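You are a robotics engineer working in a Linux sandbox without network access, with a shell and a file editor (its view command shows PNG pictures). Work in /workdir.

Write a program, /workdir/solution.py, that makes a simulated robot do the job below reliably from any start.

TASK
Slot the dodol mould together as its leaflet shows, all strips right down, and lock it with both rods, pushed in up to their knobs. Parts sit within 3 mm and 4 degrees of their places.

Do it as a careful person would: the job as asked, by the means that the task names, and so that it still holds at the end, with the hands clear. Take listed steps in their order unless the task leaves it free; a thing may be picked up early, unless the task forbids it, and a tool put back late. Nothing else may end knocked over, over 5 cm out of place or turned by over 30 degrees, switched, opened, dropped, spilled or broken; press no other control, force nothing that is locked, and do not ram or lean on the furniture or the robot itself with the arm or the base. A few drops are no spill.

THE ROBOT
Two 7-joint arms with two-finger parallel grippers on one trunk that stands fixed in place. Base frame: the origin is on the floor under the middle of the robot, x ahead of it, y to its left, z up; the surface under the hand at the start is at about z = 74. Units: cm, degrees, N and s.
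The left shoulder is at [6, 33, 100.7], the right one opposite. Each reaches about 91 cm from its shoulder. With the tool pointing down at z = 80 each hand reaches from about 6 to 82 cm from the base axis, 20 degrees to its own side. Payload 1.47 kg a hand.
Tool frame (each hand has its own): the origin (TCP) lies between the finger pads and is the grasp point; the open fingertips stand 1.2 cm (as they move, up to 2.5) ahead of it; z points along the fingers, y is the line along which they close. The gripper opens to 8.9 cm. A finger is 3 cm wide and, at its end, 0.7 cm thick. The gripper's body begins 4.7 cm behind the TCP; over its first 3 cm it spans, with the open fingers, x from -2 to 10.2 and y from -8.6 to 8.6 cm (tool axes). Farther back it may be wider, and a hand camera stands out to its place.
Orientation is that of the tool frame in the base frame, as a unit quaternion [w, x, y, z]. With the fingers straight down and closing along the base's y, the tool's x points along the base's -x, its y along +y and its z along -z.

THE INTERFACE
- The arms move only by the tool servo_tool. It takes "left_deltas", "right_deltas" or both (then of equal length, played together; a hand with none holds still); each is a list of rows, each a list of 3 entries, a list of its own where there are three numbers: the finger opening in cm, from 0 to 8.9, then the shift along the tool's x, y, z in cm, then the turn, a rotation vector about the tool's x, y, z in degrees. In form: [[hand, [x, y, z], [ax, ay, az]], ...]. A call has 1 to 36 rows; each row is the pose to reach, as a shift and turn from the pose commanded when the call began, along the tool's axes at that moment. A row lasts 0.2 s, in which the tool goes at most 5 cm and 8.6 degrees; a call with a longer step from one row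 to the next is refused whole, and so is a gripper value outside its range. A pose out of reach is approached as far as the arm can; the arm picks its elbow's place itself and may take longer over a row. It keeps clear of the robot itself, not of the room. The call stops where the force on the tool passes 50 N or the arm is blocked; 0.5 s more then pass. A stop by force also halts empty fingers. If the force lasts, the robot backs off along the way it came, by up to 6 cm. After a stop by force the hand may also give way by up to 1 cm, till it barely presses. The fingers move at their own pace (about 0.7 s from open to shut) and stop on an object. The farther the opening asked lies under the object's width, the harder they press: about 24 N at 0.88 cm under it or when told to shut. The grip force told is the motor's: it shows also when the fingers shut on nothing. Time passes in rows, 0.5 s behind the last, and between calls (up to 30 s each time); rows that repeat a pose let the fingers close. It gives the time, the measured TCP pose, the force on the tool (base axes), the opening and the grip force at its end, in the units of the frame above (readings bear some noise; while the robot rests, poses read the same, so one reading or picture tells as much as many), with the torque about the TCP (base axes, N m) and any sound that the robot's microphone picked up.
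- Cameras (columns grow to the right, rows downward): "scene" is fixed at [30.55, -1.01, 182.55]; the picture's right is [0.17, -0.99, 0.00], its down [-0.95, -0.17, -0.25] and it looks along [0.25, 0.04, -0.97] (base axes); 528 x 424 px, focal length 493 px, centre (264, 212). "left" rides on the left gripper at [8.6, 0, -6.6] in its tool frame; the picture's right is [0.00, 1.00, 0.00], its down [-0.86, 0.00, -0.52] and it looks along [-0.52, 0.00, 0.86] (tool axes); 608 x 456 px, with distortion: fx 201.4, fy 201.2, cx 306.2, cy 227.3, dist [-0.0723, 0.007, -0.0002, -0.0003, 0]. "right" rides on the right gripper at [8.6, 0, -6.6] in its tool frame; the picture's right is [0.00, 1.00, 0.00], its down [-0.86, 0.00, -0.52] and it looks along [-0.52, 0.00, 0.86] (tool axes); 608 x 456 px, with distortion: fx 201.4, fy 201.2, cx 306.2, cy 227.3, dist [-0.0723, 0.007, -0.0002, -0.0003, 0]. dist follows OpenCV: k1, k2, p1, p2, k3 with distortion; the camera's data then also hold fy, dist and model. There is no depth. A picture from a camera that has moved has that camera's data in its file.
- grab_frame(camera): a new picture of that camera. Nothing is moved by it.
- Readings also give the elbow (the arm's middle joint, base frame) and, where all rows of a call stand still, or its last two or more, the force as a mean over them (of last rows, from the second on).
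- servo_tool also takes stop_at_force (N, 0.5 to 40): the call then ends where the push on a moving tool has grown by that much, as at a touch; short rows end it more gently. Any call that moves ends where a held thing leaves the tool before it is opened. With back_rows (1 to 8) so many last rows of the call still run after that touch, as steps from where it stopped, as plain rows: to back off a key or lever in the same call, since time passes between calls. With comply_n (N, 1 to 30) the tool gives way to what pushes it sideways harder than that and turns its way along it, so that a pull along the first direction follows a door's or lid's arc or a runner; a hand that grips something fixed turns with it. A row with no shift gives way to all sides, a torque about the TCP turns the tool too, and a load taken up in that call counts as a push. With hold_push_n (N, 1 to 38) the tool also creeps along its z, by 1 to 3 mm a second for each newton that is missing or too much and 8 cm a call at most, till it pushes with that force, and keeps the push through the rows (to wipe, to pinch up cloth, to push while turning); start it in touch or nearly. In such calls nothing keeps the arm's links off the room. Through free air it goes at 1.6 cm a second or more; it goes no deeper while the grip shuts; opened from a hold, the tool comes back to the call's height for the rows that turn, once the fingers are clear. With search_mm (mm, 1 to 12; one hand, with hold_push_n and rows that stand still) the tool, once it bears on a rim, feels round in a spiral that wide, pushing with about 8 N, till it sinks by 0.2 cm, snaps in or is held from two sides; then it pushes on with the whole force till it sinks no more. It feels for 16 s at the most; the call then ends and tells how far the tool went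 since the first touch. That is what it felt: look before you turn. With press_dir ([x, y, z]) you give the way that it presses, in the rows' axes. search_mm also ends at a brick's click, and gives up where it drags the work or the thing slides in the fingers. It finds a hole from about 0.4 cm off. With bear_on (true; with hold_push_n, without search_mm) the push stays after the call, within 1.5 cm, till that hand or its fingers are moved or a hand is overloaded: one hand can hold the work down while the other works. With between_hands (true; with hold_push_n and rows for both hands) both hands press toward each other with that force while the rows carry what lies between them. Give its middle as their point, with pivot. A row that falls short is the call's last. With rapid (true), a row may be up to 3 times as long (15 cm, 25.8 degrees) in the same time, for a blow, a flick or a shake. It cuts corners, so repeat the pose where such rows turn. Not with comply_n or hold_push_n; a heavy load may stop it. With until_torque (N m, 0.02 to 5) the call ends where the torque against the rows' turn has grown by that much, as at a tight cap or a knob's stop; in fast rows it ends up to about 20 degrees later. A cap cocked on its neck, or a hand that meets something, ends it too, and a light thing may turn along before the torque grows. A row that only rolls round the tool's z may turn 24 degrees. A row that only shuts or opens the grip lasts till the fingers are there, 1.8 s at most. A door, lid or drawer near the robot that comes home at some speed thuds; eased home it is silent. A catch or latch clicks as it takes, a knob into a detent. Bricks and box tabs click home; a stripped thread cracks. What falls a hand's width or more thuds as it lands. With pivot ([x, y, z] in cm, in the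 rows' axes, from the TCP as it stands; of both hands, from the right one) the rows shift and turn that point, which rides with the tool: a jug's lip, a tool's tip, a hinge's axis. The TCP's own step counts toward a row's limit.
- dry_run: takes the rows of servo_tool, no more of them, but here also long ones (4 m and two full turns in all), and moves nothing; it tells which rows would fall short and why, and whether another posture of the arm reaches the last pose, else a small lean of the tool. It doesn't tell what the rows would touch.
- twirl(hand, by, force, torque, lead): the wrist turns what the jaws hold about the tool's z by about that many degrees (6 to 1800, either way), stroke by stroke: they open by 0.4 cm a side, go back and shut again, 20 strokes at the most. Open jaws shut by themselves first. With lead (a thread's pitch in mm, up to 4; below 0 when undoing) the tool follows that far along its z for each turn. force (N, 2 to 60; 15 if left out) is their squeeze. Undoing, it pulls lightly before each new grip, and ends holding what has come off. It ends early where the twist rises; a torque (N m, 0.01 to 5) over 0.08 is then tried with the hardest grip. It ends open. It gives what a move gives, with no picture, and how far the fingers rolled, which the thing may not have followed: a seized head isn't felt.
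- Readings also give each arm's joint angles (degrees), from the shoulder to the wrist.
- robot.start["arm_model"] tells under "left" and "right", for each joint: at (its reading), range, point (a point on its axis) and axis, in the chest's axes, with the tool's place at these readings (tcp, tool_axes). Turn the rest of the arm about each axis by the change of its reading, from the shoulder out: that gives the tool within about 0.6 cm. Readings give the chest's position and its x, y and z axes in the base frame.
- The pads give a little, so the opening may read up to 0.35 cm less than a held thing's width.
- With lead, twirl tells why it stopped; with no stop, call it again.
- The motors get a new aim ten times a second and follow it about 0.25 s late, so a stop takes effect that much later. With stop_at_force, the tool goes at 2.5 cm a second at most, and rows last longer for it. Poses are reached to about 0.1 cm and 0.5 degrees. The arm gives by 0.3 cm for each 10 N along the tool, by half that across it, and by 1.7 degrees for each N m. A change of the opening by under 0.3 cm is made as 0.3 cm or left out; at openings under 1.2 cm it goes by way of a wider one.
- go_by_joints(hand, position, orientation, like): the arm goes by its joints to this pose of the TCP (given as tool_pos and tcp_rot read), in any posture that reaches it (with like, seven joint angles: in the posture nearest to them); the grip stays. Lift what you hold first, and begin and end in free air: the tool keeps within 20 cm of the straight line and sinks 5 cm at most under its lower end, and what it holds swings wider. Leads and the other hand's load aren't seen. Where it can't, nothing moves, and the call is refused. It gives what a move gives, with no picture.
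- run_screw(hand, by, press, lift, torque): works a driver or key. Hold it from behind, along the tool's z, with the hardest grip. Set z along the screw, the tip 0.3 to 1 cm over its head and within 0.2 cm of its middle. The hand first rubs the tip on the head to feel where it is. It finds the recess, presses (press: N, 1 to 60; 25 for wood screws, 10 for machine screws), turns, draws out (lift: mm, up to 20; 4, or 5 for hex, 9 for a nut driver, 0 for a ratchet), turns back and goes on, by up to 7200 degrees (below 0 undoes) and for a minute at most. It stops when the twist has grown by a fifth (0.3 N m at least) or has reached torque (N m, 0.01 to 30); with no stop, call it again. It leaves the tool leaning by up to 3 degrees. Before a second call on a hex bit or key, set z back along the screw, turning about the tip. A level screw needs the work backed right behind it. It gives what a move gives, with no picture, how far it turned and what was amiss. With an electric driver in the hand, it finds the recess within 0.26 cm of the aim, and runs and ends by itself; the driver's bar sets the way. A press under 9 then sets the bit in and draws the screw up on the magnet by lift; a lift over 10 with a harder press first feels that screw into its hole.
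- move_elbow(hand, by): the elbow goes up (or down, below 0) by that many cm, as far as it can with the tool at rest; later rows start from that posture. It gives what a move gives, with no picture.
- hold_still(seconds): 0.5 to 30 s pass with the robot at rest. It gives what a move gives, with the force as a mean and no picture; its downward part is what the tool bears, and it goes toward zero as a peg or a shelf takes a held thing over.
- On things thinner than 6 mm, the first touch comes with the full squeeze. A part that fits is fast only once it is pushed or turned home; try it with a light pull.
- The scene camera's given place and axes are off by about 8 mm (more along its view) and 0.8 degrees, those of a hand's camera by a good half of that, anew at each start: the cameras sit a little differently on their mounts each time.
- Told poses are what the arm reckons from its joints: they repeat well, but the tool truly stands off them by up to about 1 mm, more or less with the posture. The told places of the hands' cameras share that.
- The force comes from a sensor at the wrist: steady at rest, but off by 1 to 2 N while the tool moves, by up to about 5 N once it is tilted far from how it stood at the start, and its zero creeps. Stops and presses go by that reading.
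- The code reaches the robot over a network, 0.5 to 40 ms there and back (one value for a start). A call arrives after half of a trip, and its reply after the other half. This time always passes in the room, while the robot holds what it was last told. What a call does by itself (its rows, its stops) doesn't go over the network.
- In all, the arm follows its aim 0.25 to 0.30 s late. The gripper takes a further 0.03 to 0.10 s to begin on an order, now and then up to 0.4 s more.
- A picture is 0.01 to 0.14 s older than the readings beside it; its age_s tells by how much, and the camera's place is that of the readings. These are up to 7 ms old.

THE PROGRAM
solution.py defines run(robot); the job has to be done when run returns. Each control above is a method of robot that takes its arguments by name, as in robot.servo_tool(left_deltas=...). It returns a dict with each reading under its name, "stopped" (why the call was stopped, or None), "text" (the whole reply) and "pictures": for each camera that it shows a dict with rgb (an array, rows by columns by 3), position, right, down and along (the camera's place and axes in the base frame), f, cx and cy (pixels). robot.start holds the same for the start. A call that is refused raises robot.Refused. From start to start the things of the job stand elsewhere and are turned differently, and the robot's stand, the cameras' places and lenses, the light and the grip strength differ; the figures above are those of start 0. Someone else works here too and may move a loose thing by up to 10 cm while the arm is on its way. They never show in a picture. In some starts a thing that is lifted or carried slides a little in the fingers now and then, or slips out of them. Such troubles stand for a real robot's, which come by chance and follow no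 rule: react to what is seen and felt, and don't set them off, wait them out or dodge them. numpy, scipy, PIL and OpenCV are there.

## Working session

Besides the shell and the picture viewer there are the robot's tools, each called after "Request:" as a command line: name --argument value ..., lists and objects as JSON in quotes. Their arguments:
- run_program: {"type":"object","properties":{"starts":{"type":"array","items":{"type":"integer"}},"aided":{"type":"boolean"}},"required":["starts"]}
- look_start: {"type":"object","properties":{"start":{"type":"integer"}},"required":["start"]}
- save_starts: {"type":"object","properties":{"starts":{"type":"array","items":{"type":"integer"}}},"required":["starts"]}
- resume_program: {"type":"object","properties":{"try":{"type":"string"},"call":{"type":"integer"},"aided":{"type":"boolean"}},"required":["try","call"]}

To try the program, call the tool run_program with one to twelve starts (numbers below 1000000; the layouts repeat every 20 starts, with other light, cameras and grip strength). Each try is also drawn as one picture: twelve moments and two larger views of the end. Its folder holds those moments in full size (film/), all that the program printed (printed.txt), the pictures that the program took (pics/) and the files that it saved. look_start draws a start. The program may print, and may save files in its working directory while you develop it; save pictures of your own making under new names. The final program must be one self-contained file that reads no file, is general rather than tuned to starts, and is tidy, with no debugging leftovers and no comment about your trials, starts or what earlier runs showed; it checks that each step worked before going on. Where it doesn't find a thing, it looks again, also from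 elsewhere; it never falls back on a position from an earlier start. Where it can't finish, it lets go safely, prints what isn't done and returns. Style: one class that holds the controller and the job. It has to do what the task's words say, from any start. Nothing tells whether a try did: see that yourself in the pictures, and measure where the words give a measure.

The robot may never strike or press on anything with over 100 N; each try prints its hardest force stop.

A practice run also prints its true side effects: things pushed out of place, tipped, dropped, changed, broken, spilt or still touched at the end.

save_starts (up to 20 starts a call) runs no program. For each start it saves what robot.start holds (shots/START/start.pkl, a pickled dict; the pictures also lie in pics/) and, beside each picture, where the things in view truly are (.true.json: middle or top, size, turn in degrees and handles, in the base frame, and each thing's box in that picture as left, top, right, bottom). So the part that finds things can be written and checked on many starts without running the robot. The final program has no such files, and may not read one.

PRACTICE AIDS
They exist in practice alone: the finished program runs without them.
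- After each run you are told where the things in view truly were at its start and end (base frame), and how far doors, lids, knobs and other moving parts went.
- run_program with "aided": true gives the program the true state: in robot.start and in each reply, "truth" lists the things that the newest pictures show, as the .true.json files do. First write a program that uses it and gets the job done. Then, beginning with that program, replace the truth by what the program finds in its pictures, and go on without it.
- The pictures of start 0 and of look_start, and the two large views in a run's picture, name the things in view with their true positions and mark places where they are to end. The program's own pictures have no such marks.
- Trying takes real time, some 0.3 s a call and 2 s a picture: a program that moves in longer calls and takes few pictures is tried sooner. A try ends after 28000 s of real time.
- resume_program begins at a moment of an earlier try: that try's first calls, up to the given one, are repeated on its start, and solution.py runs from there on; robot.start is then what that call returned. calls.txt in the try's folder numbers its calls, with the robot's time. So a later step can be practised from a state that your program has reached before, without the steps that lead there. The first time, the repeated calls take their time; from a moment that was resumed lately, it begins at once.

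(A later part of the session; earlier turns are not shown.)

```bash
cd /workdir && sed -n 1,340p src/d_job.py
```

```text
class MouldAssembly:
    """The robot's controller and the job."""

    def __init__(self, robot):
        self.robot, self.reading = robot, robot.start
        self.aim = {hand: self.tool(hand) for hand in HANDS}
        self.opening = dict.fromkeys(HANDS, WIDE_OPEN)
        self.held = dict.fromkeys(HANDS)
        self.mount = dict.fromkeys(HANDS, np.eye(4))
        self.plate, self.base, self.depth, self.backdrop = {}, None, None, None
        self.seats, self.loose, self.boards = seats(), [], []
        self.ways = {shape: ways_to_grip(shape) for shape in {seat.shape for seat in self.seats}}

    # ------------------------------------------------------------ moving

    def tool(self, hand):
        pose = shift(*self.reading[hand + "_tool_pos"])
        pose[:3, :3] = Rotation.from_quat(np.roll(self.reading[hand + "_tcp_rot"], -1)).as_matrix()
        return pose

    def gap(self, hand):
        return self.reading[hand + "_finger_gap"]

    def play(self, hand, path, **options):
        """Run a hand through a list of poses. Tells whether it was stopped or fell short on the way."""
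        for first in range(0, len(path), 21):
            poses = path[first:first + 21]
            if first:
                poses = glide(self.aim[hand], poses[0], 4.6) + poses[1:]
            steps = [untwist(inv(self.aim[hand]) @ pose).tolist() for pose in poses]
            rows = [[float(self.opening[hand]), step[:3], step[3:]] for step in steps]
            self.reading = self.robot.servo_tool(**{hand + "_deltas": rows}, **options)
            lag = untwist(inv(poses[-1]) @ self.tool(hand))
            astray = self.reading["stopped"] or np.linalg.norm(lag[:3]) > 0.17 or np.linalg.norm(lag[3:]) > 0.65
            self.aim[hand] = self.tool(hand) if astray else poses[-1]
            if astray: log('   astray', hand, lag, self.reading["stopped"], self.reading[hand + "_wrist_force"], self.gap(hand))  #DEV
            self.check_loads()
            if self.reading["stopped"] or np.linalg.norm(lag[3:]) > 3 or np.linalg.norm(lag[:3]) > 1:
                return True
        return False

    def check_loads(self):
        for hand, load in self.held.items():
            if load and self.gap(hand) < max(load.gap - 0.5, 0.6 * load.gap - 0.05):
                self.held[hand] = None
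                raise Setback(f"a {load.shape.name} slipped out of the fingers")

    def go(self, hand, goal):
        """Move straight to a pose nearby."""
        if self.play(hand, glide(self.aim[hand], goal) + [goal]):
            raise Setback(f"the {hand} hand was stopped: {self.reading['stopped']}")

    def nudge(self, hand, position):
        """Bring a hand exactly to a position nearby, and leave its orientation alone."""
        for _ in range(3):
            miss = position - self.tool(hand)[:3, 3]
            if np.abs(miss @ self.aim[hand][:3, :3]).max() > 0.055:
                self.go(hand, shift(*miss) @ self.aim[hand])

    def feel(self, hand, goal, force):
        """Move straight toward a pose until something is touched. Tells whether it was."""
        return self.play(hand, glide(self.aim[hand], goal, stride=0.3), stop_at_force=force)

    def set_fingers(self, hand, opening):
        self.opening[hand] = opening
        self.play(hand, [self.aim[hand]] * 2)

    def solids(self, hand, tool):
        """The boxes of a hand and of what it holds, for the hand in a given pose."""
        load = self.held[hand]
        if load:
            return [(tool, hand_boxes(load.gap)), (tool @ load.place, load.shape.boxes)]
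        return [(tool, hand_boxes(self.opening[hand]))]

    def lowest(self, hand, tool):
        return min(carry(pose, corners(boxes))[:, 2].min() for pose, boxes in self.solids(hand, tool))

    def room(self, hand, tool, other_tool=None):
        """The least gap from a hand in this pose to the other arm and to what stands behind the work."""
        other, mine = OTHER[hand], self.solids(hand, tool)
        gaps = [clearance(*solid, np.eye(4), self.backdrop).min() for solid in mine if self.base]
        return min([arms_gap(hand, mine, self.solids(other, self.tool(other) if other_tool is None else other_tool))] + gaps)

    def route(self, hand, goal):
        """A path up, over everything on the table and down again, or None if there is no room."""
        start = self.aim[hand]
        over_start, over_goal = (shift(z=max(SAFE_HEIGHT - self.lowest(hand, pose), 0)) @ pose for pose in (start, goal))
        needed = min(1.5, self.room(hand, start) - 0.3, self.room(hand, goal) - 0.3)
        for back, aside, up in sorted(product((0, 8, 16), (0, 10), (0, 8)), key=sum):
            for _ in range(3):
                across = sweep(hand, over_start, over_goal, (-back, SIDE[hand] * aside, up))
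                sag = max(SAFE_HEIGHT - 1 - self.lowest(hand, pose) for pose in across)
                if sag < 0:
                    break
                up += 1.3 * sag + 0.5
            path = glide(start, over_start) + across + glide(over_goal, goal)
            if sag < 0 and all(self.room(hand, pose) > needed for pose in path):
                return path
        return None

    def travel(self, hand, goal):
        """Bring a hand to a pose anywhere, with the other one making way if it must."""
        other = OTHER[hand]
        if not self.held[hand] and self.winding(hand) > 90:
            self.unwind(hand)
        for attempt in range(3):
            path = self.route(hand, goal) if self.held[other] or self.room(hand, goal) > 1.5 else None
            if not path and not self.held[other]:
                self.follow(other, self.route(other, self.rest(other)))
                path = self.route(hand, goal)
            self.follow(hand, path)
            lag = untwist(inv(goal) @ self.tool(hand))
            if np.linalg.norm(lag[:3]) < 0.7 and np.linalg.norm(lag[3:]) < 1.5 and (attempt or self.winding(hand) < 150):
                return
            self.unwind(hand)
            if attempt and not self.held[other]:
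                self.swing(hand, shift(z=max(SAFE_HEIGHT + 10 - self.lowest(hand, goal), 0)) @ goal)
        raise Setback(f"the {hand} arm did not reach its pose")

    def follow(self, hand, path):
        if not path:
            raise Setback(f"there is no room for the {hand} arm to move")
        if self.play(hand, path + [path[-1]]) and self.reading["stopped"]:
            raise Setback(f"the {hand} arm was stopped: {self.reading['stopped']}")

    def rest(self, hand):
        return shift(54, SIDE[hand] * 47, 98) @ pointing(-SIDE[hand] * 60 * bool(self.held[hand]), 0)

    def winding(self, hand):
        """How far an arm has wound itself up: its joints drift against each other as the hand turns."""
        return np.abs(np.take(self.reading[hand + "_joint angles"], [0, 2, 4]) * [1, 1, 0.85]).max()

    def unwind(self, hand):
        """Bring an arm back to its resting pose, in its plain posture."""
        log('UNWIND', hand, self.reading[hand + "_joint angles"])  #DEV
        self.follow(hand, self.route(hand, self.rest(hand)))
        self.swing(hand, self.rest(hand))
        log('   unwound', self.reading[hand + "_joint angles"])  #DEV

    def swing(self, hand, goal):
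        """Go by the joints to a pose high in the air, with the elbow up."""
        arm = posture(hand, goal)
        ahead = -SIDE[hand] * bearing(arm.wrist - SHOULDER[hand])
        try:
            self.reading = self.robot.go_by_joints(
                hand=hand, position=goal[:3, 3].tolist(),
                orientation=np.roll(Rotation.from_matrix(goal[:3, :3]).as_quat(), 1).tolist(),
                like=np.array([ahead, 15, 0, 110, -SIDE[hand] * arm.swing, arm.bend, SIDE[hand] * arm.roll]).tolist())
        except self.robot.Refused as refusal:
            raise Setback(f"the {hand} arm is stuck") from refusal
        self.aim[hand] = self.tool(hand)
        self.check_loads()

    # ------------------------------------------------------------ looking

    def placed(self):
        return [seat for seat in self.seats if seat.pose is not None]

    def things(self, but=None):
        """Everything on the table whose place is known."""
        return [thing for thing in [self.base] + self.placed() + self.loose + self.boards if thing is not but]

    def snap(self, hand):
        picture = self.robot.grab_frame(camera=hand)["pictures"][hand]
        margin = 0.15 if self.plate else 0.7
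        hands = [(self.tool(hand), hand_boxes(self.gap(hand))[:-1], margin),
                 (self.tool(OTHER[hand]), hand_boxes(self.gap(OTHER[hand])), margin + 0.2)]
        view = View(picture, hand, self.mount[hand], hands)
        if self.plate:
            view.sort_colours(self.plate[hand])
        keep(self, view)  #DEV
        return view

    def vantage(self, hand, points, eyes, worth, like=None):
        """A hand's pose that puts its camera at one of the eyes, with all the points in sight."""
        turns = np.array([pointing(heading, lean) for heading in range(0, 360, 15) for lean in (0, 15, 30, 45)])
        tools = np.repeat(turns[None], len(eyes), 0)
        tools[..., :3, 3] = np.asarray(eyes)[:, None] - turns[:, :3, :3] @ CAMERA[:3, 3]
        cameras = tools @ CAMERA
        rays = (points - cameras[..., None, :3, 3]) @ cameras[..., :3, :3]
        x, y = np.moveaxis(rays[..., :2] / np.maximum(rays[..., 2:], 0.1), -1, 0)
        framed = (np.abs(x) < 1.35) & (y > -1.0) & (y < np.where(np.abs(x) < 0.3, 0.6, 0.1))
        like = self.aim[hand] if like is None else like
        turning = np.arccos(np.clip((np.einsum("nij,ij->n", turns[:, :3, :3], like[:3, :3]) - 1) / 2, -1, 1))
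        ease = comfort(hand, tools)
        merits = np.reshape(worth, (-1, 1)) + 2 * framed.mean(-1) + 0.2 * ease - 0.15 * turning
        order = cheapest(np.where(ease > 0.5, -merits, np.inf).ravel())[:2500]
        blockers = self.solids(OTHER[hand], self.tool(OTHER[hand]))[:1] * bool(self.held[OTHER[hand]])
        best, best_merit = None, -99
        for tool, eye, merit in zip(*(a[order] for a in (
                tools.reshape(-1, 4, 4), cameras[..., :3, 3].reshape(-1, 3), merits.ravel()))):
            if merit <= best_merit:
                break
            merit -= sum(2 * hidden(eye, points, pose, boxes, 0.3).mean() for pose, boxes in blockers)
            if merit > best_merit and self.lowest(hand, tool) > SAFE_HEIGHT - 0.5 and self.has_room(hand, tool):
                best, best_merit = tool, merit
        if best is None:
            raise Setback(f"the {hand} hand has nowhere to look from")
        return best

    def has_room(self, hand, tool):
        load = self.held[OTHER[hand]]
        if load:
            return all(self.room(hand, tool, other_tool) > 2.5 for other_tool in [None] + load.next_poses)
        return clearance(tool, hand_boxes(WIDE_OPEN), np.eye(4), self.backdrop).min() > 1

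    def look(self, hand, points, eye, like=None):
        """Take a picture of some points from a place, or from as near to it as the arm gets."""
        offsets = np.array(list(product((0, -4, -8, -14, 4), (0, 5, -5, 10, -10), (0, 4))))
        self.opening[hand] = WIDE_OPEN
        self.travel(hand, self.vantage(hand, points, eye + offsets, -np.linalg.norm(offsets, axis=1) / 20, like))
        return self.snap(hand)

    def watch(self, hand, points, across):
        """Take a picture of some points from close by, looking along a direction as well as can be."""
        middle = points.mean(0)
        eyes = np.array([middle + distance * (turn(z=around) @ turn(y=-up))[:3, 0] for around in range(0, 360, 20)
                         for up in (25, 35, 45, 60, 80) for distance in (13, 17, 22, 28)])
        rays = points - eyes[:, None]
        worth = np.mean(np.abs(unit(rays) @ across) * 20 / np.linalg.norm(rays, axis=2), axis=1)
        self.opening[hand] = WIDE_OPEN
        self.travel(hand, self.vantage(hand, points, eyes, worth))
        return self.snap(hand)

    def move_base(self, pose):
        self.base.pose = shift(*pose[:2, 3], TABLE) @ turn(z=bearing(pose[:, 0]))
        for seat in self.placed():
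            seat.pose = self.base.pose @ seat.seat
        self.depth = max(self.depth or pose[0, 3] + 18, pose[0, 3] + 15)
        self.backdrop = np.array([span((self.depth + behind, 150), (-99, 99), (0, TABLE + height))
                                  for behind, height in ((0, 8), (3, 30))])

    def follow_base(self, views, things=()):
        """Measure the base afresh, and put each view in its exact place against it."""
        around = self.placed() + list(things)
        found = measure(BASE, self.base.pose, views, [0.5, 0.5, 0.05, 0.05, 0.05, 1], around)
        log('   base', found.count, '%.2f' % found.share, untwist(inv(self.base.pose) @ found.pose))  #DEV
        if not found.sure:
            raise Setback("the base is not where it was")
        self.move_base(found.pose)
        for view in views:
            own = measure(BASE, self.base.pose, [view], [0.1, 0.1, 0.1, 0.2, 0.2, 0.2], around, 1)
            log('    view', view.hand, own.count, '%.2f' % own.share, untwist(inv(self.base.pose) @ own.pose))  #DEV
            if own.sure:
                view.pose = self.base.pose @ inv(own.pose) @ view.pose

    def find_base(self):
        """Find the base, and use it to calibrate the hands' cameras."""
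        middle, views = np.array([62, 0, TABLE]), []
        for ahead, aside, hand in product((44, 54, 36), (22, 36), HANDS):
            self.travel(hand, shift(ahead, SIDE[hand] * aside, 101) @ pointing(0, 22))
            views.append(self.snap(hand))
            views[-1].sort_colours(views[-1].shade(patch(shift(*middle), 20, 45, 0)) + PLATE_OVER_TABLE)
            found = find([BASE], 1, views[-1:], middle, [])
            if found:
                break
        else:
            raise Setback("the base was not found")
        self.base = Record(shape=BASE, pose=None)
        self.move_base(found[0].pose @ turn(z=0 if found[0].pose[0, 0] > 0 else 180))
        middle = self.base.pose[:3, 3]
        outline = carry(self.base.pose, list(product((-8, 8), (-12, 12), [4])))
        for hand in HANDS:
            outward = bearing(middle - SHOULDER[hand])
            for roll, lean, eye in ((-70, 15, (-3, 6, 24)), (0, 30, (-6, 0, 22)), (70, 15, (0, -3, 24))):
                views.append(self.look(hand, outline, middle + np.multiply(eye, [1, SIDE[hand], 1]),
                                       pointing(outward + SIDE[hand] * roll, lean)))
        pose, self.mount = calibrate(views, self.base.pose)
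        for view in views:
            view.pose = view.told @ self.mount[view.hand]
        self.plate = {hand: np.median([view.shade(patch(pose, 8, 8, FLOOR)) for view in views[-6:] if view.hand == hand], 0)
                      for hand in HANDS}
        self.move_base(pose)
        log('calibrated', untwist(pose), [untwist(m) for m in self.mount.values()])  #DEV

    def overlook(self, hand, spots, step):
        """Pictures from above of places beside the base. Each step shifts the points of view."""
        views = []
        for aside, ahead in spots:
            spot = shift(*self.base.pose[:3, 3]) @ shift((0, -4, 3)[step % 3], SIDE[hand] * (aside + 4 * (step % 2)))
            views.append(self.look(hand, carry(spot, list(product((-13, 12), (-8, 8), [2]))),
                                   carry(spot, [ahead, 0, 26]), pointing(0, 20)))
        return views

    def recover_base(self, views):
        """Find the base again, wherever it has been pushed."""
        found = measure(BASE, self.base.pose, views, [0.5, 0.5, 0.05, 0.05, 0.05, 1], self.placed())
        found = [found] if found.sure else find([BASE], 1, views, self.base.pose[:3, 3], [])
        if not found:
            raise Setback("the base was not found")
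        self.move_base(found[0].pose @ turn(z=0 if found[0].pose[:3, 0] @ self.base.pose[:3, 0] > 0 else 180))

    def survey(self, step):
        """Look over the whole table, and find all that is not yet in its seat."""
        views = [view for hand in HANDS for view in self.overlook(hand, ((8, 3), (22, -7), (35, 3), (49, -5)), step)]
        self.recover_base(views)
        middle, self.loose, self.boards = self.base.pose[:3, 3], [], []
        for seat in self.seats:
            if seat.pose is None:
                seat.pose = self.base.pose @ seat.seat
                if self.misfit(seat, views) is None:
                    seat.pose = None
        for shapes in ([LONG_WALL, SHORT_WALL], [LONG_DIVIDER, SHORT_DIVIDER], [LOCKING_ROD]):
            number = sum(seat.shape in shapes and seat.pose is None for seat in self.seats)
            self.loose += find(shapes, number, views, middle, self.things()) if number else []
        for board in BOARDS:
            self.boards += find([board], 1, views, middle, self.things())
        for part in self.loose:
            part.pose = remeasure(part, views, self.things(but=part)).pose
        report(self, 'survey', self.things())  #DEV

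    # ------------------------------------------------------------ choosing grips

    def fits(self, tool, width, slack, more=(), margin=0.1):
        """Whether a hand in this pose, shut on a width or opened by some slack, touches nothing."""
        solids = [(thing.pose, thing.shape.boxes) for thing in self.things()] + list(more)
        solids += [(np.eye(4), self.backdrop), (np.eye(4), np.array([span((0, 99), (-99, 99), (0, TABLE))]))]
        boxes = np.vstack([hand_boxes(width + slack), hand_boxes(width + 0.7)[:2]])
        return all(clearance(tool, boxes, *solid).min() > margin for solid in solids)

    def seatings(self, hand, seat, grips, widths, margin=0.15):
        """For each grip, the cost of seating the part with it, and the part's pose on the base."""
        costs, poses = np.full(len(grips), np.inf), np.array([seat.seat] * len(grips))
        useful = np.flatnonzero((seat.shape is not LOCKING_ROD) | (grips[:, 0, 3] < KNOB - ROD / 2))
        turned = alike(seat.shape)[:, None] @ grips[useful]
        home = self.base.pose @ seat.seat
        strains = strain(hand, home @ turned, home @ way_in(seat.shape) @ turned)
        for k, best, cost in zip(useful, strains.argmin(0), strains.min(0)):
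            poses[k] = seat.seat @ alike(seat.shape)[best]
            part = self.base.pose @ poses[k]
            if np.isfinite(cost) and self.fits(part @ grips[k], widths[k], LEAVING, [(part, seat.shape.boxes)], margin):
                costs[k] = cost
        return costs, poses

    def meetings(self, giver, shape, grip, width, costs):
        """The grips with which the other hand can take a part over, each with the part's pose for that."""
        ways, taker, back = self.ways[shape], OTHER[giver], shift(z=-8)
        poses = meeting_places(self.base.pose[:3, 3])
```

```bash
cd /workdir && sed -n 340,670p src/d_job.py; cat src/z_dev.py; cat off.py; cat t10.py; cat t8.py
```

```text
        poses = meeting_places(self.base.pose[:3, 3])
        strains = strain(giver, poses @ grip, poses @ grip @ back, 65)
        poses, strains = poses[np.isfinite(strains)], strains[np.isfinite(strains)]
        giving = hand_boxes(width + PASSING)
        for k in cheapest(costs):
            other, taking = ways.grips[k], hand_boxes(ways.widths[k] + PASSING)
            pairs = (grip, other), (grip @ back, other), (grip, other @ back)
            if all(clearance(mine, giving, theirs, taking).min() > 1.5 for mine, theirs in pairs):
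                for pose in poses[cheapest(strains + strain(taker, poses @ other, poses @ other @ back, 65))[:10]]:
                    if all(arms_gap(giver, [(pose @ mine, giving)], [(pose @ theirs, taking)]) > 1
                           for mine, theirs in pairs):
                        yield k, pose
                        break

    def handover_plan(self, giver, shape, grip, width, seating, count):
        """The first of so many handovers that end with a grip that seats the part, or None."""
        ways, taker = self.ways[shape], OTHER[giver]
        if np.isinf(seating[taker if count == 1 else giver]).all():
            return None
        for k, pose in islice(self.meetings(giver, shape, grip, width, seating[taker] if count == 1 else ways.costs), 12):
            if count == 1 or self.handover_plan(taker, shape, ways.grips[k], ways.widths[k], seating, 1):
                return k, pose
        return None

    def seating_costs(self, seat):
        ways = self.ways[seat.shape]
        return {hand: ways.costs + self.seatings(hand, seat, ways.grips, ways.widths)[0] for hand in HANDS}

    def pick_plan(self, seat, seating):
        """The part, the hand and the grip that fill a seat with the fewest handovers."""
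        ways = self.ways[seat.shape]
        choices = list(product([part for part in self.loose if part.shape is seat.shape], HANDS))
        if not choices:
            raise Setback(f"no {seat.shape.name} was found")
        costs = np.array([strain(hand, part.pose @ ways.grips, shift(z=7) @ part.pose @ ways.grips) for part, hand in choices])

        def picks(costs):
            for choice, k in zip(*np.unravel_index(cheapest(costs.ravel()), costs.shape)):
                part, hand = choices[choice]
                if all(self.fits(part.pose @ ways.grips[k] @ shift(z=-back), ways.widths[k], TAKING) for back in (0, 2)):
                    yield part, hand, k

        for part, hand, k in picks(costs + [seating[hand] for _, hand in choices]):
            return part, hand, k
        for count in (1, 2):
            for part, hand, k in islice(picks(costs + ways.costs), 25):
                if self.handover_plan(hand, seat.shape, ways.grips[k], ways.widths[k], seating, count):
                    return part, hand, k
        raise Setback(f"no {seat.shape.name} can be gripped where it lies")

    # ------------------------------------------------------------ taking parts

    def relocate(self, part, views):
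        found = remeasure(part, views, self.things(but=part))
        log('   relocate', part.shape.name, found.count, '%.2f %.2f' % (found.share, found.coloured), untwist(inv(part.pose) @ found.pose))  #DEV
        if not found.sure:
            raise Setback(f"a {part.shape.name} is not where it was")
        part.pose = found.pose

    def sight(self, hand, views):
        """Measure how a part sits between the fingers, in which it may have slid or swung."""
        load, tool = self.held[hand], self.tool(hand)
        squeezed = np.abs(load.place[1, :3])
        spread = np.r_[0.7 - 0.5 * squeezed, 0.8 + 2.5 * squeezed]
        spread[3] *= 0.01 if load.shape is LOCKING_ROD else 1
        tries = []
        for swing in (0, 6, -6, 13, -13, 22, -22):
            tries.append(measure(load.shape, tool @ turn(y=swing) @ load.place, views, spread, self.things()))
            if tries[0].sure and tries[0].share > SURE + 0.1:
                break
        found = max(tries, key=lambda one: (one.sure, one.share))
        log('   sight', len(tries), found.count, '%.2f %.2f' % (found.share, found.coloured), untwist(inv(tool @ load.place) @ found.pose))  #DEV
        if not found.sure:
            raise Setback(f"the {load.shape.name} is not seen in the fingers")
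        load.place = inv(tool) @ found.pose

    def grip(self, hand, part, k, slack, views):
        """Bring a hand that stands back from a part onto it, and shut it."""
        grip, width = self.ways[part.shape].grips[k], self.ways[part.shape].widths[k]
        self.opening[hand] = width + slack
        self.go(hand, part.pose @ grip @ shift(z=-5))
        touched = self.feel(hand, part.pose @ grip, 8)
        if touched:
            self.go(hand, self.aim[hand] @ shift(z=-0.1))
        self.relocate(part, views + [self.snap(hand)])
        miss = untwist(inv(self.tool(hand)) @ part.pose @ grip)
        log('   grip miss', miss, touched)  #DEV
        if abs(miss[0]) > 1 or abs(miss[1]) > slack / 2 or miss[2] > 0.6:
            raise Setback(f"the fingers did not get round the {part.shape.name}")
        self.go(hand, self.aim[hand] @ twist(miss * [0, 1, 0, 0, 0, 1]))
        place = twist(untwist(inv(self.tool(hand)) @ part.pose @ grip) * [1, 0, 1, 0, 1, 0]) @ inv(grip)
        self.set_fingers(hand, 0)
        log('   shut', self.gap(hand), self.reading[hand + '_wrist_force'], self.reading[hand + '_wrist_torque'])  #DEV
        if not max(width - 0.45, 0.12) < self.gap(hand) < width + 0.2:
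            self.set_fingers(hand, width + slack)
            raise Setback(f"the fingers did not close on the {part.shape.name}")
        self.held[hand] = Record(shape=part.shape, place=place, width=width, gap=self.gap(hand), next_poses=[])

    def release(self, hand, slack):
        """Let a part go, and draw the hand back from it."""
        load, self.held[hand] = self.held[hand], None
        self.set_fingers(hand, load.width + slack)
        self.go(hand, self.aim[hand] @ shift(z=-6))

    def unthread(self, hand):
        """If a hand holds a rod that is in a post's hole, draw it out."""
        load = self.held[hand]
        if load.shape is LOCKING_ROD:
            rod = self.tool(hand) @ load.place
            shaft = carry(inv(self.base.pose) @ rod, np.linspace(*ends(LOCKING_ROD), 57))
            holes = [(x, -POST_OUTER, HOLE_HEIGHT) for x in (-LONG_WALL_AT, LONG_WALL_AT)]
            gaps = np.linalg.norm(shaft[:, None] - holes, axis=2).min(1)
            if gaps.min() < 0.7:
                self.feel(hand, shift(*-rod[:3, 0] * (ROD - gaps.argmin() / 2 + 1.5)) @ self.aim[hand], 15)

    def pick(self, part, hand, k):
        log('PICK', part.shape.name, part.pose[:3, 3], hand, untwist(self.ways[part.shape].grips[k]))  #DEV
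        self.opening[hand] = WIDE_OPEN
        if self.winding(hand) > 65:
            self.unwind(hand)
        self.travel(hand, shift(z=4) @ part.pose @ self.ways[part.shape].grips[k] @ shift(z=-5))
        views = [self.snap(hand)]
        self.relocate(part, views)
        self.grip(hand, part, k, TAKING, views)
        self.loose.remove(part)
        self.unthread(hand)
        self.go(hand, shift(z=3) @ self.aim[hand])
        log('   lifted', self.gap(hand), self.reading[hand + '_wrist_force'], self.reading[hand + '_wrist_torque'])  #DEV

    def hand_over(self, giver, k, pose):
        taker, load = OTHER[giver], self.held[giver]
        grip = self.ways[load.shape].grips[k]
        log('HANDOVER', giver, untwist(pose), untwist(grip))  #DEV
        self.travel(giver, pose @ inv(load.place))
        self.opening[taker] = self.ways[load.shape].widths[k] + PASSING
        self.travel(taker, pose @ grip @ shift(z=-8))
        views = [self.snap(taker), self.snap(giver)]
        self.sight(giver, views)
        self.grip(taker, Record(shape=load.shape, pose=self.tool(giver) @ load.place), k, PASSING, views)
        self.release(giver, PASSING)
        log('   handed', self.gap(taker), self.reading[taker + '_wrist_force'], self.reading[taker + '_wrist_torque'])  #DEV

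    def fetch(self, seat):
        """Get a part into a grip that can seat it. Tells the hand, and the part's pose on the base."""
        seating = self.seating_costs(seat)
        if not any(self.held.values()):
            self.pick(*self.pick_plan(seat, seating))
        for _ in range(4):
            hand = "left" if self.held["left"] else "right"
            grip, width = inv(self.held[hand].place), self.held[hand].width
            costs, poses = self.seatings(hand, seat, grip[None], [width], 0)
            if np.isfinite(costs[0]):
                return hand, poses[0]
            plan = (self.handover_plan(hand, seat.shape, grip, width, seating, 1)
                    or self.handover_plan(hand, seat.shape, grip, width, seating, 2))
            if not plan:
                break
            self.hand_over(hand, *plan)
        raise Setback(f"no grip was found that seats the {seat.shape.name}")

    # ------------------------------------------------------------ seating parts

    def survey_work(self, hand, views):
        """Measure the base and the part that a hand holds over it."""
        load = self.held[hand]
        self.follow_base(views, [Record(shape=load.shape, pose=self.tool(hand) @ load.place)])
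        self.sight(hand, views)

    def line_up(self, hand, target, look, point=(0, 0, 0)):
        """Bring the held part to a pose over the base, by what `look` shows, and one of its points exactly."""
        load = self.held[hand]
        for _ in range(4):
            if self.feel(hand, self.base.pose @ target @ inv(load.place), 8):
                raise Setback(f"the {load.shape.name} met something on its way")
            self.survey_work(hand, look())
            goal, part = self.base.pose @ target, self.tool(hand) @ load.place
            miss = untwist(inv(goal) @ part)
            log('   line up', miss)  #DEV
            if np.abs(miss[:3]).max() < 0.35 and np.abs(miss[4:]).max() < 0.45 and abs(miss[3]) < 1.2:
                break
        self.nudge(hand, self.tool(hand)[:3, 3] + carry(goal, point) - carry(part, point))

    def slot_in(self, hand, home):
        """Lower a strip into its slots."""
        other, load, pose = OTHER[hand], self.held[hand], self.base.pose @ home
        drop = 0.5 + (COMB_TOP - FLOOR if load.shape.length == LONG else STRIP_HEIGHT)
        self.travel(hand, pose @ way_in(load.shape) @ inv(load.place))
        load.next_poses = [pose @ inv(load.place)]
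        points = carry(pose, list(product(np.linspace(*ends(load.shape)[:, 0], 7), [0], (0, 3.5, 7))))
        self.survey_work(hand, [self.watch(other, points, pose[:3, 1]), self.snap(hand)])
        for force in (10, 14, 20):
            self.line_up(hand, home @ shift(z=drop), lambda: [self.snap(other), self.snap(hand)])
            over = self.aim[hand]
            self.feel(hand, shift(z=-drop - 0.2) @ over, force)
            height = (inv(self.base.pose @ home) @ self.tool(hand) @ load.place)[2, 3]
            log('   lowered %.2f' % height, self.reading[hand + '_wrist_force'], self.reading[hand + '_wrist_torque'])  #DEV
            if height < 0.3:
                return
            self.go(hand, over)
        raise Setback(f"the {load.shape.name} does not go down")

    def push_in(self, hand, home):
        """Thread a rod through both its posts, up to its knob."""
        other, load = OTHER[hand], self.held[hand]

        def look():
            rod = self.tool(hand) @ load.place
            points = carry(rod, list(product(np.linspace(-6, ROD / 2 + 3, 8), [0], (0, -3))))
            sides = [np.cross(rod[:3, 0], UP), UP][::1 if self.aim[other][2, 3] < TABLE + 14 else -1]
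            return [self.watch(other, points, across) for across in sides] + [self.snap(hand)]

        def advance(goal, force):
            rod = self.tool(hand) @ load.place
            way = goal - (inv(self.base.pose @ home) @ rod)[0, 3]
            touched = self.feel(hand, shift(*rod[:3, 0] * way) @ self.aim[hand], force)
            left = goal - (inv(self.base.pose @ home) @ self.tool(hand) @ load.place)[0, 3]
            log('   advanced', touched, '%.2f' % left, self.reading[hand + '_wrist_force'], self.reading[hand + '_wrist_torque'])  #DEV
            if left > 1:
                raise Setback("the rod does not go in")

        start = home @ way_in(LOCKING_ROD)
        self.travel(hand, shift(z=3) @ self.base.pose @ start @ inv(load.place))
        load.next_poses = [self.base.pose @ start @ inv(load.place)]
        self.survey_work(hand, look())
        self.line_up(hand, start, look, (ROD / 2, 0, 0))
        load.next_poses = []
        self.travel(other, self.rest(other))
        advance(-2, 7)
        load.next_poses = [self.base.pose @ home @ inv(load.place)]
        self.line_up(hand, home @ shift(x=-2), look)
        advance(0.45, 5)

    def misfit(self, seat, views):
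        """How far each end of a seated part lies from its place, in the part's own frame."""
        spread = [0.5, 0.1, 0.1, 0.01, 0.3, 0.3] if seat.shape is LOCKING_ROD else [0.2, 0.15, 0.4, 1.5, 2, 0.6]
        found = measure(seat.shape, seat.pose, views, spread, self.things(but=seat))
        off = carry(inv(seat.pose) @ found.pose, ends(seat.shape)) - ends(seat.shape)
        log('   misfit', found.count, '%.2f %.2f' % (found.share, found.coloured), off.ravel())  #DEV
        return off if found.sure and np.abs(off[:, 1]).max() < 0.35 and np.abs(off).max() < 1.5 else None

    def press(self, seat, off):
        """With shut fingertips, press a strip down where it stands high, or a rod in by its knob."""
        if seat.shape is LOCKING_ROD:
            spot, way, force = carry(seat.pose, [off[0, 0] - ROD / 2 - 1.5, 0, -0.7]), seat.pose[:3, 0], 6
        else:
            along = np.diff(off[:, 2])[0] / (off[:, 2].max() + 0.1) * (seat.shape.length / 2 - 4)
            spot, way, force = carry(seat.pose, [along, 0, STRIP_HEIGHT / 2]), -UP, 18
        turns = np.array([pointing(heading, lean) for heading in range(0, 360, 30) for lean in (0, 15, 30)])
        tools = shift(*spot - 3 * way) @ turns @ shift(z=-FINGERTIP)
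        costs = np.array([strain(hand, tools, shift(*4 * way) @ tools) + 5 * (1 + tools[:, 2, 2]) for hand in HANDS])
        for side, k in zip(*np.unravel_index(cheapest(costs.ravel()), costs.shape)):
            hand, tool = HANDS[side], tools[k]
            if not self.held[hand] and self.fits(tool, 0, 0):
                log('PRESS', hand, untwist(tool))  #DEV
                self.opening[hand] = 0
                self.travel(hand, tool)
                self.feel(hand, shift(*(5 if seat.shape is LOCKING_ROD else 3.5) * way) @ tool, force)
                return self.go(hand, tool)

    def inspect(self, seat):
        """Pictures of a seat, from its side and from above."""
        points = carry(seat.pose, list(product(np.linspace(*ends(seat.shape)[:, 0], 7), [0], (-1, 1))))
        return [self.watch(hand, points, across) for hand, across in zip(HANDS, (seat.pose[:3, 1], UP))]

    def settle(self, seat, views):
        """Make sure that a part is right home in its seat."""
        for attempt in range(4):
            views = self.inspect(seat) if attempt else views
            self.follow_base(views)
            off = self.misfit(seat, views)
            if off is not None and (-off[0, 0] if seat.shape is LOCKING_ROD else off[:, 2].max()) < HOME:
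                return
            if off is not None and attempt:
                self.press(seat, off)
        seat.pose = None
        raise Setback(f"a {seat.shape.name} is not right in its seat")

    def install(self, seat):
        hand, home = self.fetch(seat)
        (self.push_in if seat.shape is LOCKING_ROD else self.slot_in)(hand, home)
        seat.pose = self.base.pose @ seat.seat
        self.release(hand, LEAVING)
        self.opening[hand] = WIDE_OPEN
        self.go(hand, shift(z=3) @ self.aim[hand])
        self.settle(seat, [self.snap(OTHER[hand]), self.snap(hand)])

    # ------------------------------------------------------------ the job

    def regroup(self, step):
        """Draw the hands back, and find out how things stand."""
        for hand in sorted(HANDS, key=lambda hand: bool(self.held[hand])):
            if not step:
                self.swing(hand, self.rest(hand))
            elif self.held[hand]:
                self.held[hand].next_poses = []
                self.unthread(hand)
            else:
                self.play(hand, glide(self.aim[hand], self.aim[hand] @ shift(z=-4)))
            self.travel(hand, self.rest(hand))
        if not self.plate:
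            self.find_base()
        free = [hand for hand in HANDS if not self.held[hand]]
        if len(free) == 1:
            self.recover_base(self.overlook(free[0], ((8, 3), (0, -7)), step))
        else:
            self.survey(step)

    def run(self):
        for step in range(6):
            try:
                self.regroup(step)
                for seat in self.seats:
                    if seat.pose is None:
                        self.install(seat)
                break
            except Setback as setback:
                log('SETBACK', setback)  #DEV
                print("Setback:", setback)


def run(robot):
    MouldAssembly(robot).run()


# ---- development hooks
import pickle, time
np.set_printoptions(precision=2, suppress=True, linewidth=200)
_LOG = open('log.txt', 'w'); _VIEWS = []; _JOB = []
NM = {'mould base': BASE, 'long mould wall': LONG_WALL, 'long divider': LONG_DIVIDER, 'short mould wall': SHORT_WALL,
      'short divider': SHORT_DIVIDER, 'locking rod': LOCKING_ROD, 'mould rod board': BOARDS[0], 'mould strip board': BOARDS[1]}
def log(*a):
    print('%5.1f' % (_JOB[0].reading['time_s'] if _JOB else 0), *a, file=_LOG, flush=True)
def DEBUG(tries): pass
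def keep(job, view):
    p = dict(view.lens); p['rgb'] = cv2.imencode('.png', p['rgb'])[1]
    _VIEWS.append(dict(hand=view.hand, pic=p, hands=view.hands, mount=job.mount[view.hand], plate=job.plate.get(view.hand),
                       things=[(t.shape.name, t.pose) for t in job.things()] if job.base else [], time=job.reading['time_s'],
                       held={h: (l.shape.name, job.tool(h) @ l.place) for h, l in job.held.items() if l}, truth=job.robot.truth))
    log('  pic', len(_VIEWS) - 1, view.hand, 'call', job.robot.calls)
def report(job, tag, things):
    for t in things:
        c = [(np.linalg.norm(t.pose[:2, 3] - x['centre'][:2]), x) for x in job.robot.seen.values() if NM[x['name']] is t.shape]
        x = min(c, key=lambda a: a[0])[1] if c else None
        e = t.pose[:3, 3] - x['centre'] if x else np.zeros(3); tl = np.degrees(np.arccos(np.clip(t.pose[2, 2], -1, 1)))
        if t.shape.colour is None: e[2] = 0
        bad = x and (np.abs(e).max() > .17 or t.shape is not LOCKING_ROD and abs(tl - x['tilt']) > 3)
        log(' ', tag, t.shape.name, t.pose[:3, 3], 'yaw %.1f tilt %.0f' % (bearing(t.pose[:, 0]), tl), 'share %.2f' % getattr(t, 'share', 0), ('BAD %s tilt %s' % (e, x['tilt'])) if bad else '')
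class Spy:
    def __init__(self, robot): self.robot = robot; self.start = robot.start; self.Refused = robot.Refused; self.truth = None; self.seen = {}; self.calls = 0
    def __getattr__(self, name):
        def call(**kw):
            r = getattr(self.robot, name)(**kw); self.calls += 1
            if name == 'grab_frame' and 'truth' in r:
                self.truth = r['truth']; self.seen.update({tuple(t['centre']): t for t in r['truth'] if t['name'] in NM})
            return r
        return call
def run(robot):
    job = MouldAssembly(Spy(robot)); _JOB.append(job); t0 = time.process_time()
    try: job.run()
    except Setback as e: log('SETBACK', e)
    finally:
        log('cpu %.0f' % (time.process_time() - t0)); pickle.dump(_VIEWS, open('views.pkl', 'wb'))
# offline helpers
import pickle,time,sys,glob
exec(''.join(open(f).read() for f in sorted(glob.glob('/workdir/src/[a-c]_*.py'))))
np.set_printoptions(precision=2,suppress=True,linewidth=180)
NM={'mould base':BASE,'long mould wall':LONG_WALL,'long divider':LONG_DIVIDER,'short mould wall':SHORT_WALL,'short divider':SHORT_DIVIDER,'locking rod':LOCKING_ROD,'mould rod board':BOARDS[0],'mould strip board':BOARDS[1]}
def toolof(r,h):
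    T=shift(*r[h+'_tool_pos']);T[:3,:3]=Rotation.from_quat(np.roll(r[h+'_tcp_rot'],-1)).as_matrix();return T
def thing(t):
    s=NM[t['name']];c=list(t['centre']);yaw=t['yaw']
    if s is BASE or s in BOARDS: c[2]=74;yaw+=90
    if s is LOCKING_ROD: yaw+=180
    return Record(shape=s,pose=shift(*c)@turn(z=yaw)@turn(x=t['tilt']),tilt=t['tilt'])
def load(run):
    L=pickle.load(open(f'/workdir/runs/{run}/log.pkl','rb'));V=[];T={}
    for v in L:
        p=dict(v['pic']);p['rgb']=cv2.imdecode(p['rgb'],1);h=v['hand'];r=v['last']
        hands=[(toolof(r,k),hand_boxes(r[k+'_finger_gap'])[:-1 if k==h else None],.5) for k in HANDS]
        w=View(p,h,np.eye(4),hands);w.tag=v['tag'];V.append(w)
        for t in v['truth']:
            if t['name'] in NM:T[tuple(t['centre'])]=t
    return V,[thing(t) for t in T.values()]
def draw(view,things,others=(),sc=2):
    im=cv2.resize(view.lens['rgb'][...,::-1],None,fx=sc,fy=sc,interpolation=cv2.INTER_CUBIC)
    for t in things:
        eye=carry(inv(t.pose),view.pose[:3,3]);p=rod_outline(eye)[0] if t.shape is LOCKING_ROD else t.shape.points
        ok=view.sees(carry(t.pose,p),[o for o in list(things)+list(others) if o is not t])
        if t.shape is not LOCKING_ROD: ok&=~hidden(eye,p+.4*unit(eye-p),np.eye(4),t.shape.boxes,.025)
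        for u in view.project(carry(t.pose,p[ok]))[0]:cv2.circle(im,tuple(int(a) for a in (u*sc+(sc-1)/2)*8),9,(0,255,0),-1,cv2.LINE_AA,3)
    return im
SH={s.name:s for s in NM.values()}
def views(run):
    run=glob.glob(f'/workdir/runs/{run}*')[0];V=[]
    for v in pickle.load(open(run+'/views.pkl','rb')):
        p=dict(v['pic']);p['rgb']=cv2.imdecode(p['rgb'],1);w=View(p,v['hand'],v['mount'],v['hands']);w.d=v
        if v['plate'] is not None:w.sort_colours(v['plate'])
        w.things=[Record(shape=SH[n],pose=P) for n,P in v['things']];w.held=[Record(shape=SH[n],pose=P) for n,P in v['held'].values()];V.append(w)
    return V
from off import *
V=views('016_start5')
idx=[int(a) for a in sys.argv[1:]]
ims=[]
for i in idx:
    v=V[i];print(i,[t['centre'] for t in v.d['truth'] if t['name']=='locking rod'])
    ims.append(draw(v,v.held+[t for t in v.things if t.shape in (BASE,LOCKING_ROD)],v.things,sc=1))
while len(ims)%2: ims.append(ims[0]*0)
cv2.imwrite('tmp/a.png',np.vstack([np.hstack(ims[i:i+2]) for i in range(0,len(ims),2)]))
# offline planning on the true layouts
from off import *
import json
exec(open('src/d_job.py').read())
log=lambda *a:None
for st in map(int,sys.argv[1:]) if sys.argv[1:] else range(20):
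    S=pickle.load(open(f'shots/{st}/start.pkl','rb'));T={}
    for f in glob.glob(f'shots/{st}/pics/*.true.json'):
        d=json.load(open(f));d=d['things'] if isinstance(d,dict) else d
        for t in d:
            if t['name'] in NM:T[tuple(t['centre'])]=t
    th=[thing(t) for t in T.values()]
    j=MouldAssembly(Record(start=S));j.base=[t for t in th if t.shape is BASE][0]
    if j.base.pose[0,0]<0:j.base.pose=j.base.pose@turn(z=180)
    j.loose=[t for t in th if t.shape.colour];j.boards=[t for t in th if t.shape in BOARDS]
    j.backdrop=j.base.pose[:3,3]+np.array([span((18,60),(-90,90),(0,8)),span((21,60),(-90,90),(0,30))])
    t0=time.time();out=[]
    for seat in j.seats:
        w=j.ways[seat.shape];sg=j.seating_costs(seat)
        d=lambda h,k:'%s(%.0f,%.0f|%.1f)'%(h[0].upper(),w.grips[k][0,3],np.degrees(np.arcsin(abs(w.grips[k][0,2]))),w.costs[k])
        try:
            part,h,k=j.pick_plan(seat,sg);s=d(h,k);j.loose.remove(part)
            for _ in range(3):
                if np.isfinite(sg[h][k]):break
                k,P=j.handover_plan(h,seat.shape,w.grips[k],w.widths[k],sg,1) or j.handover_plan(h,seat.shape,w.grips[k],w.widths[k],sg,2);h=OTHER[h];s+='>'+d(h,k)
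        except Setback as e: s='FAIL[%s%s]'%('none' if 'found' in str(e) else 'grip',[int(np.isfinite(sg[h]).sum()) for h in HANDS])
        out.append(s);seat.pose=j.base.pose@seat.seat
    print(st,j.base.pose[:2,3].round(),'%.0f'%bearing(j.base.pose[:,0]),'%.0fs'%(time.time()-t0),' '.join(out),flush=True)
```

```bash
cd /workdir && ls runs | tail -8 && cat runs/016_start5/log.txt | cut -c1-220 | tail -150; python3 t10.py 48 49
```

```text
010_start13
011_start0
012_start11
013_start16
014_start16
015_start16
015_start5
016_start5
691.4 SETBACK no long wall was found
714.4   pic 23 left call 62
718.9   pic 24 left call 64
722.4   pic 25 left call 66
726.3   pic 26 left call 68
726.3 UNWIND right [97.4, -14.7, -107.9, 108.3, -14.7, 67.5, -5.5]
730.7    unwound [-5.3, 5.5, -11.2, 108.4, 0.8, 66.3, -16.8]
734.7    astray right [ 0.   -0.02 -0.34  0.11  0.06  0.01] None [0.1, 0.1, 0.8] 8.84
734.7   pic 27 right call 72
737.6   pic 28 right call 74
741.3   pic 29 right call 76
745.8    astray right [-0.1   0.06  0.17  0.22  0.25  0.22] None [0.1, 0.4, 0.6] 8.84
745.8   pic 30 right call 78
745.8    misfit 397 0.67 0.62 [ 0.02 -0.03  0.14  0.02 -0.07  0.14]
745.8    misfit 312 0.34 0.00 [ 0.36  0.11 -0.31  0.36  0.09 -0.32]
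745.8    misfit 336 0.41 0.00 [ 0.24 -0.28 -0.08  0.24 -0.16 -0.3 ]
745.8   survey base [60.45 13.41 74.  ] yaw 5.6 tilt 0 share 0.00 
745.8   survey long wall [67.44 14.09 77.5 ] yaw 95.6 tilt 0 share 0.00 
745.8   survey long wall [53.46 12.72 77.5 ] yaw 95.6 tilt 0 share 0.00 
745.8   survey long divider [62.69 13.63 77.5 ] yaw 95.6 tilt 0 share 0.00 
745.8   survey long divider [58.2  13.18 77.5 ] yaw 95.6 tilt 0 share 0.00 
745.8   survey short wall [59.54 22.63 77.5 ] yaw 5.6 tilt 0 share 0.00 
745.8   survey short wall [61.36  4.18 77.5 ] yaw 5.6 tilt 0 share 0.00 
745.8   survey short divider [60.01 17.89 77.5 ] yaw 5.6 tilt 0 share 0.00 
745.8   survey short divider [60.45 13.41 77.5 ] yaw 5.6 tilt 0 share 0.00 
745.8   survey short divider [60.89  8.92 77.5 ] yaw 5.6 tilt 0 share 0.00 
745.8   survey rod [56.79 32.44 75.74] yaw 2.2 tilt 0 share 0.56 
745.8   survey rod [56.56 36.18 75.7 ] yaw 2.2 tilt 0 share 0.55 
745.8 PICK rod [56.79 32.44 75.74] right [-14.54   0.     1.68 176.07  -0.    37.42]
758.9    astray right [-0.18  0.05  0.12 -0.11 -0.08 -0.05] None [0.1, 0.3, 0.6] 8.84
758.9   pic 31 right call 81
758.9    relocate rod 60 0.61 1.00 [-0.09 -0.05 -0.01  0.   -0.01  0.8 ]
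764.2    astray right [ 0.21 -0.12 -0.31  0.2   0.25 -0.13] None [-1.5, -0.9, 5.5] 3.08
764.2   pic 32 right call 84
764.2    relocate rod 108 0.63 1.00 [-0.   -0.02 -0.01 -0.   -0.03 -0.71]
764.2    grip miss [-0.22 -0.04  0.33 -0.49 -0.22  0.77] False
766.7    shut 1.48 [-0.2, -0.7, 6.2] [-0.16, 0.13, -0.01]
768.0    astray right [-0.13  0.08  0.33 -0.2   0.01  0.12] None [0.1, -0.1, 0.4] 1.48
768.0    lifted 1.48 [0.1, -0.1, 0.4] [0.02, 0.08, 0.01]
784.8    astray left [-0.18  0.12 -0.06 -0.35 -0.    0.02] None [0.7, 0.5, 0.0] 8.88
785.8   pic 33 left call 93
789.6   pic 34 left call 95
789.6   pic 35 right call 96
789.6    base 288 0.73 [ 0.02  0.06  0.02  0.01 -0.   -0.04]
789.6     view left 145 0.74 [ 0.   -0.    0.02 -0.01  0.01 -0.02]
789.6     view left 144 0.74 [-0.01  0.01  0.03  0.08  0.01  0.07]
789.6     view right 0 0.00 [-0.  0.  0.  0.  0. -0.]
789.6    sight 1 166 0.71 1.00 [ 0.15  0.07 -0.92 -0.    4.23 -0.09]
792.7 UNWIND left [100.6, 53.8, -58.5, 104.1, 10.5, 18.0, 56.0]
797.7    astray left [ 0.14  0.04 -0.27  0.57  0.11  0.11] None [0.6, 0.2, 0.0] 8.88
800.7    unwound [-8.2, 5.2, -8.4, 108.7, 1.1, 66.0, -16.9]
805.5    astray left [-0.3  -0.07  0.01  0.12 -0.23  0.3 ] None [1.1, 0.5, 1.3] 8.88
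806.5   pic 36 left call 103
809.3   pic 37 left call 105
809.3   pic 38 right call 106
809.3    base 253 0.69 [ 0.02  0.01  0.01  0.01 -0.01  0.01]
809.3     view left 172 0.67 [ 0.02  0.01  0.    0.11 -0.03 -0.06]
809.3     view left 84 0.74 [ 0.02  0.02  0.02  0.04 -0.04 -0.08]
809.3     view right 0 0.00 [0. 0. 0. 0. 0. 0.]
809.3    sight 1 171 0.65 1.00 [-0.03 -0.07 -0.12  0.    0.5   0.17]
809.3    line up [-0.03 -0.03 -0.19  0.29  0.65  0.34]
813.1   pic 39 left call 109
815.8   pic 40 left call 111
815.8   pic 41 right call 112
815.8    base 254 0.71 [-0.03 -0.02  0.03  0.01 -0.01  0.04]
815.8     view left 171 0.70 [0.02 0.01 0.02 0.08 0.   0.  ]
815.8     view left 83 0.75 [ 0.01  0.04  0.02  0.03 -0.03 -0.13]
815.8     view right 0 0.00 [ 0.  0.  0.  0.  0. -0.]
815.8    sight 1 169 0.66 1.00 [ 0.01  0.    0.02 -0.    0.01  0.03]
815.8    line up [ 0.01  0.08 -0.01  0.08  0.02  0.36]
842.2    advanced False 0.02 [0.3, 0.2, 0.6] [-0.12, 0.08, 0.03]
846.0   pic 42 left call 122
848.0   pic 43 left call 124
848.0   pic 44 right call 125
848.0    base 499 0.61 [ 0.01 -0.01  0.06 -0.16  0.03 -0.05]
848.0     view left 166 0.73 [ 0.01 -0.04  0.05 -0.04  0.01 -0.  ]
848.0     view left 234 0.61 [-0.   -0.01  0.05 -0.01 -0.01 -0.03]
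848.0     view right 88 0.79 [-0.13  0.05  0.06 -0.03  0.05  0.01]
848.0    sight 1 152 0.81 1.00 [-0.08  0.09  0.32  0.   -1.89  0.31]
848.0    line up [-0.05  0.04  0.27  0.12 -1.79  0.22]
850.9   pic 45 left call 128
852.8   pic 46 left call 130
852.8   pic 47 right call 131
852.8    base 505 0.61 [ 0.   -0.    0.07 -0.21  0.03 -0.01]
852.8     view left 232 0.64 [-0.   -0.01  0.06 -0.01 -0.01 -0.04]
852.8     view left 166 0.75 [ 0.01 -0.06  0.05 -0.05 -0.01 -0.  ]
852.8     view right 91 0.82 [-0.12  0.05  0.03 -0.09  0.01  0.03]
852.8    sight 1 152 0.82 0.99 [ 0.04 -0.02  0.02 -0.   -0.13  0.01]
852.8    line up [ 0.01  0.02  0.02  0.22 -0.08  0.24]
855.6    astray right [-0.16  0.04 -0.07  0.3  -0.21 -0.1 ] None [-0.6, -2.8, 1.0] 1.48
855.6    advanced False 0.16 [-0.6, -2.8, 1.0] [-0.17, 0.09, 0.03]
858.2    astray right [ 0.15 -0.04  0.09 -0.12  0.08  0.14] None [-0.3, -0.4, 0.4] 2.27
859.4   pic 48 left call 136
859.4   pic 49 right call 137
859.4    base 270 0.60 [-0.01 -0.03  0.07 -0.16  0.01 -0.08]
859.4     view left 163 0.72 [ 0.01 -0.05  0.06 -0.04 -0.05  0.02]
859.4     view right 95 0.79 [-0.12  0.09  0.01 -0.04  0.03  0.03]
859.4    misfit 128 0.84 1.00 [ 0.17 -0.03 -0.16  0.17  0.01  0.01]
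859.4 PICK rod [56.56 36.18 75.7 ] right [-14.83   0.     1.42 171.19  -0.    55.62]
871.5   pic 50 right call 141
871.5    relocate rod 86 0.62 1.00 [-0.14  0.06 -0.02 -0.   -0.06  0.85]
876.7    astray right [ 0.22 -0.23 -0.64  0.03 -0.04  0.19] None [-3.8, -1.5, 7.3] 3.12
876.7   pic 51 right call 144
876.7    relocate rod 152 0.52 1.00 [ 0.18  0.03 -0.05 -0.   -0.09 -0.29]
876.7    grip miss [-0.13  0.13  0.8  -0.2   0.13  0.04] False
876.7 SETBACK the fingers did not get round the rod
880.6    astray right [-0.17  0.23  0.64 -0.    0.   -0.  ] None [-0.2, 0.1, 0.9] 3.08
890.3   pic 52 left call 151
894.8   pic 53 left call 153
898.1   pic 54 left call 155
901.8   pic 55 left call 157
905.9   pic 56 right call 159
908.8   pic 57 right call 161
912.6   pic 58 right call 163
917.1   pic 59 right call 165
917.1    misfit 324 0.40 0.00 [-0.12 -0.16 -0.3  -0.12 -0.15 -0.34]
917.1   survey base [60.42 13.4  74.  ] yaw 5.6 tilt 0 share 0.00 
917.1   survey long wall [67.4  14.09 77.5 ] yaw 95.6 tilt 0 share 0.00 
917.1   survey long wall [53.43 12.72 77.5 ] yaw 95.6 tilt 0 share 0.00 
917.1   survey long divider [62.66 13.62 77.5 ] yaw 95.6 tilt 0 share 0.00 
917.1   survey long divider [58.17 13.18 77.5 ] yaw 95.6 tilt 0 share 0.00 
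917.1   survey short wall [59.51 22.63 77.5 ] yaw 5.6 tilt 0 share 0.00 
917.1   survey short wall [61.32  4.18 77.5 ] yaw 5.6 tilt 0 share 0.00 
917.1   survey short divider [59.98 17.89 77.5 ] yaw 5.6 tilt 0 share 0.00 
917.1   survey short divider [60.42 13.4  77.5 ] yaw 5.6 tilt 0 share 0.00 
917.1   survey short divider [60.86  8.91 77.5 ] yaw 5.6 tilt 0 share 0.00 
917.1   survey rod [67.54 12.74 79.75] yaw 95.6 tilt 0 share 0.00 BAD [ 0.04 -0.26  0.15] tilt 0
917.1   survey rod [56.83 36.26 75.68] yaw 2.3 tilt 0 share 0.54 
917.1 PICK rod [56.83 36.26 75.68] left [  0.    0.    1.7 180.    0.    0. ]
926.8   pic 60 left call 167
926.8    relocate rod 81 0.68 1.00 [-0.01  0.1  -0.03  0.   -0.06  0.52]
932.1   pic 61 left call 170
932.1    relocate rod 127 0.64 0.99 [ 0.   -0.07 -0.02  0.   -0.01 -0.29]
932.1    grip miss [-0.01  0.07 -0.02  0.12  0.02  0.36] False
934.4    shut 0.75 [0.4, 0.8, 0.3] [0.0, 0.03, 0.03]
935.6    lifted 0.75 [-0.1, -0.2, -0.1] [0.05, -0.02, 0.01]
935.6 HANDOVER left [ 54.42   6.7   92.    21.7   52.38 126.46] [-13.65   1.38  -0.24  80.     0.     0.  ]
952.4   pic 62 right call 178
952.4   pic 63 left call 179
952.4    sight 1 70 0.75 0.96 [-0.   -0.08 -0.03 -0.    0.05 -0.43]
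957.7   pic 64 right call 182
957.7    relocate rod 108 0.73 0.97 [ 0.01 -0.01  0.03  0.   -0.04  0.05]
957.7    grip miss [-0.   -0.13  0.01  0.38 -0.28  0.2 ] False
958.8    astray right [ 0.05  0.17  0.01 -0.17  0.   -0.17] None [0.2, -0.4, 0.6] 4.52
960.3    shut 1.48 [0.2, -0.3, 0.8] [-0.02, 0.07, 0.04]
962.9    handed 1.48 [0.0, -0.2, 0.5] [-0.02, 0.1, 0.02]
970.0 SETBACK there is no room for the right arm to move
975.1 SETBACK there is no room for the right arm to move
980.2 SETBACK there is no room for the right arm to move
980.2 cpu 47
48 [[56.5, 36.2, 75.6], [67.5, 13.0, 79.6]]
49 [[56.5, 36.2, 75.6], [67.5, 13.0, 79.6]]
```

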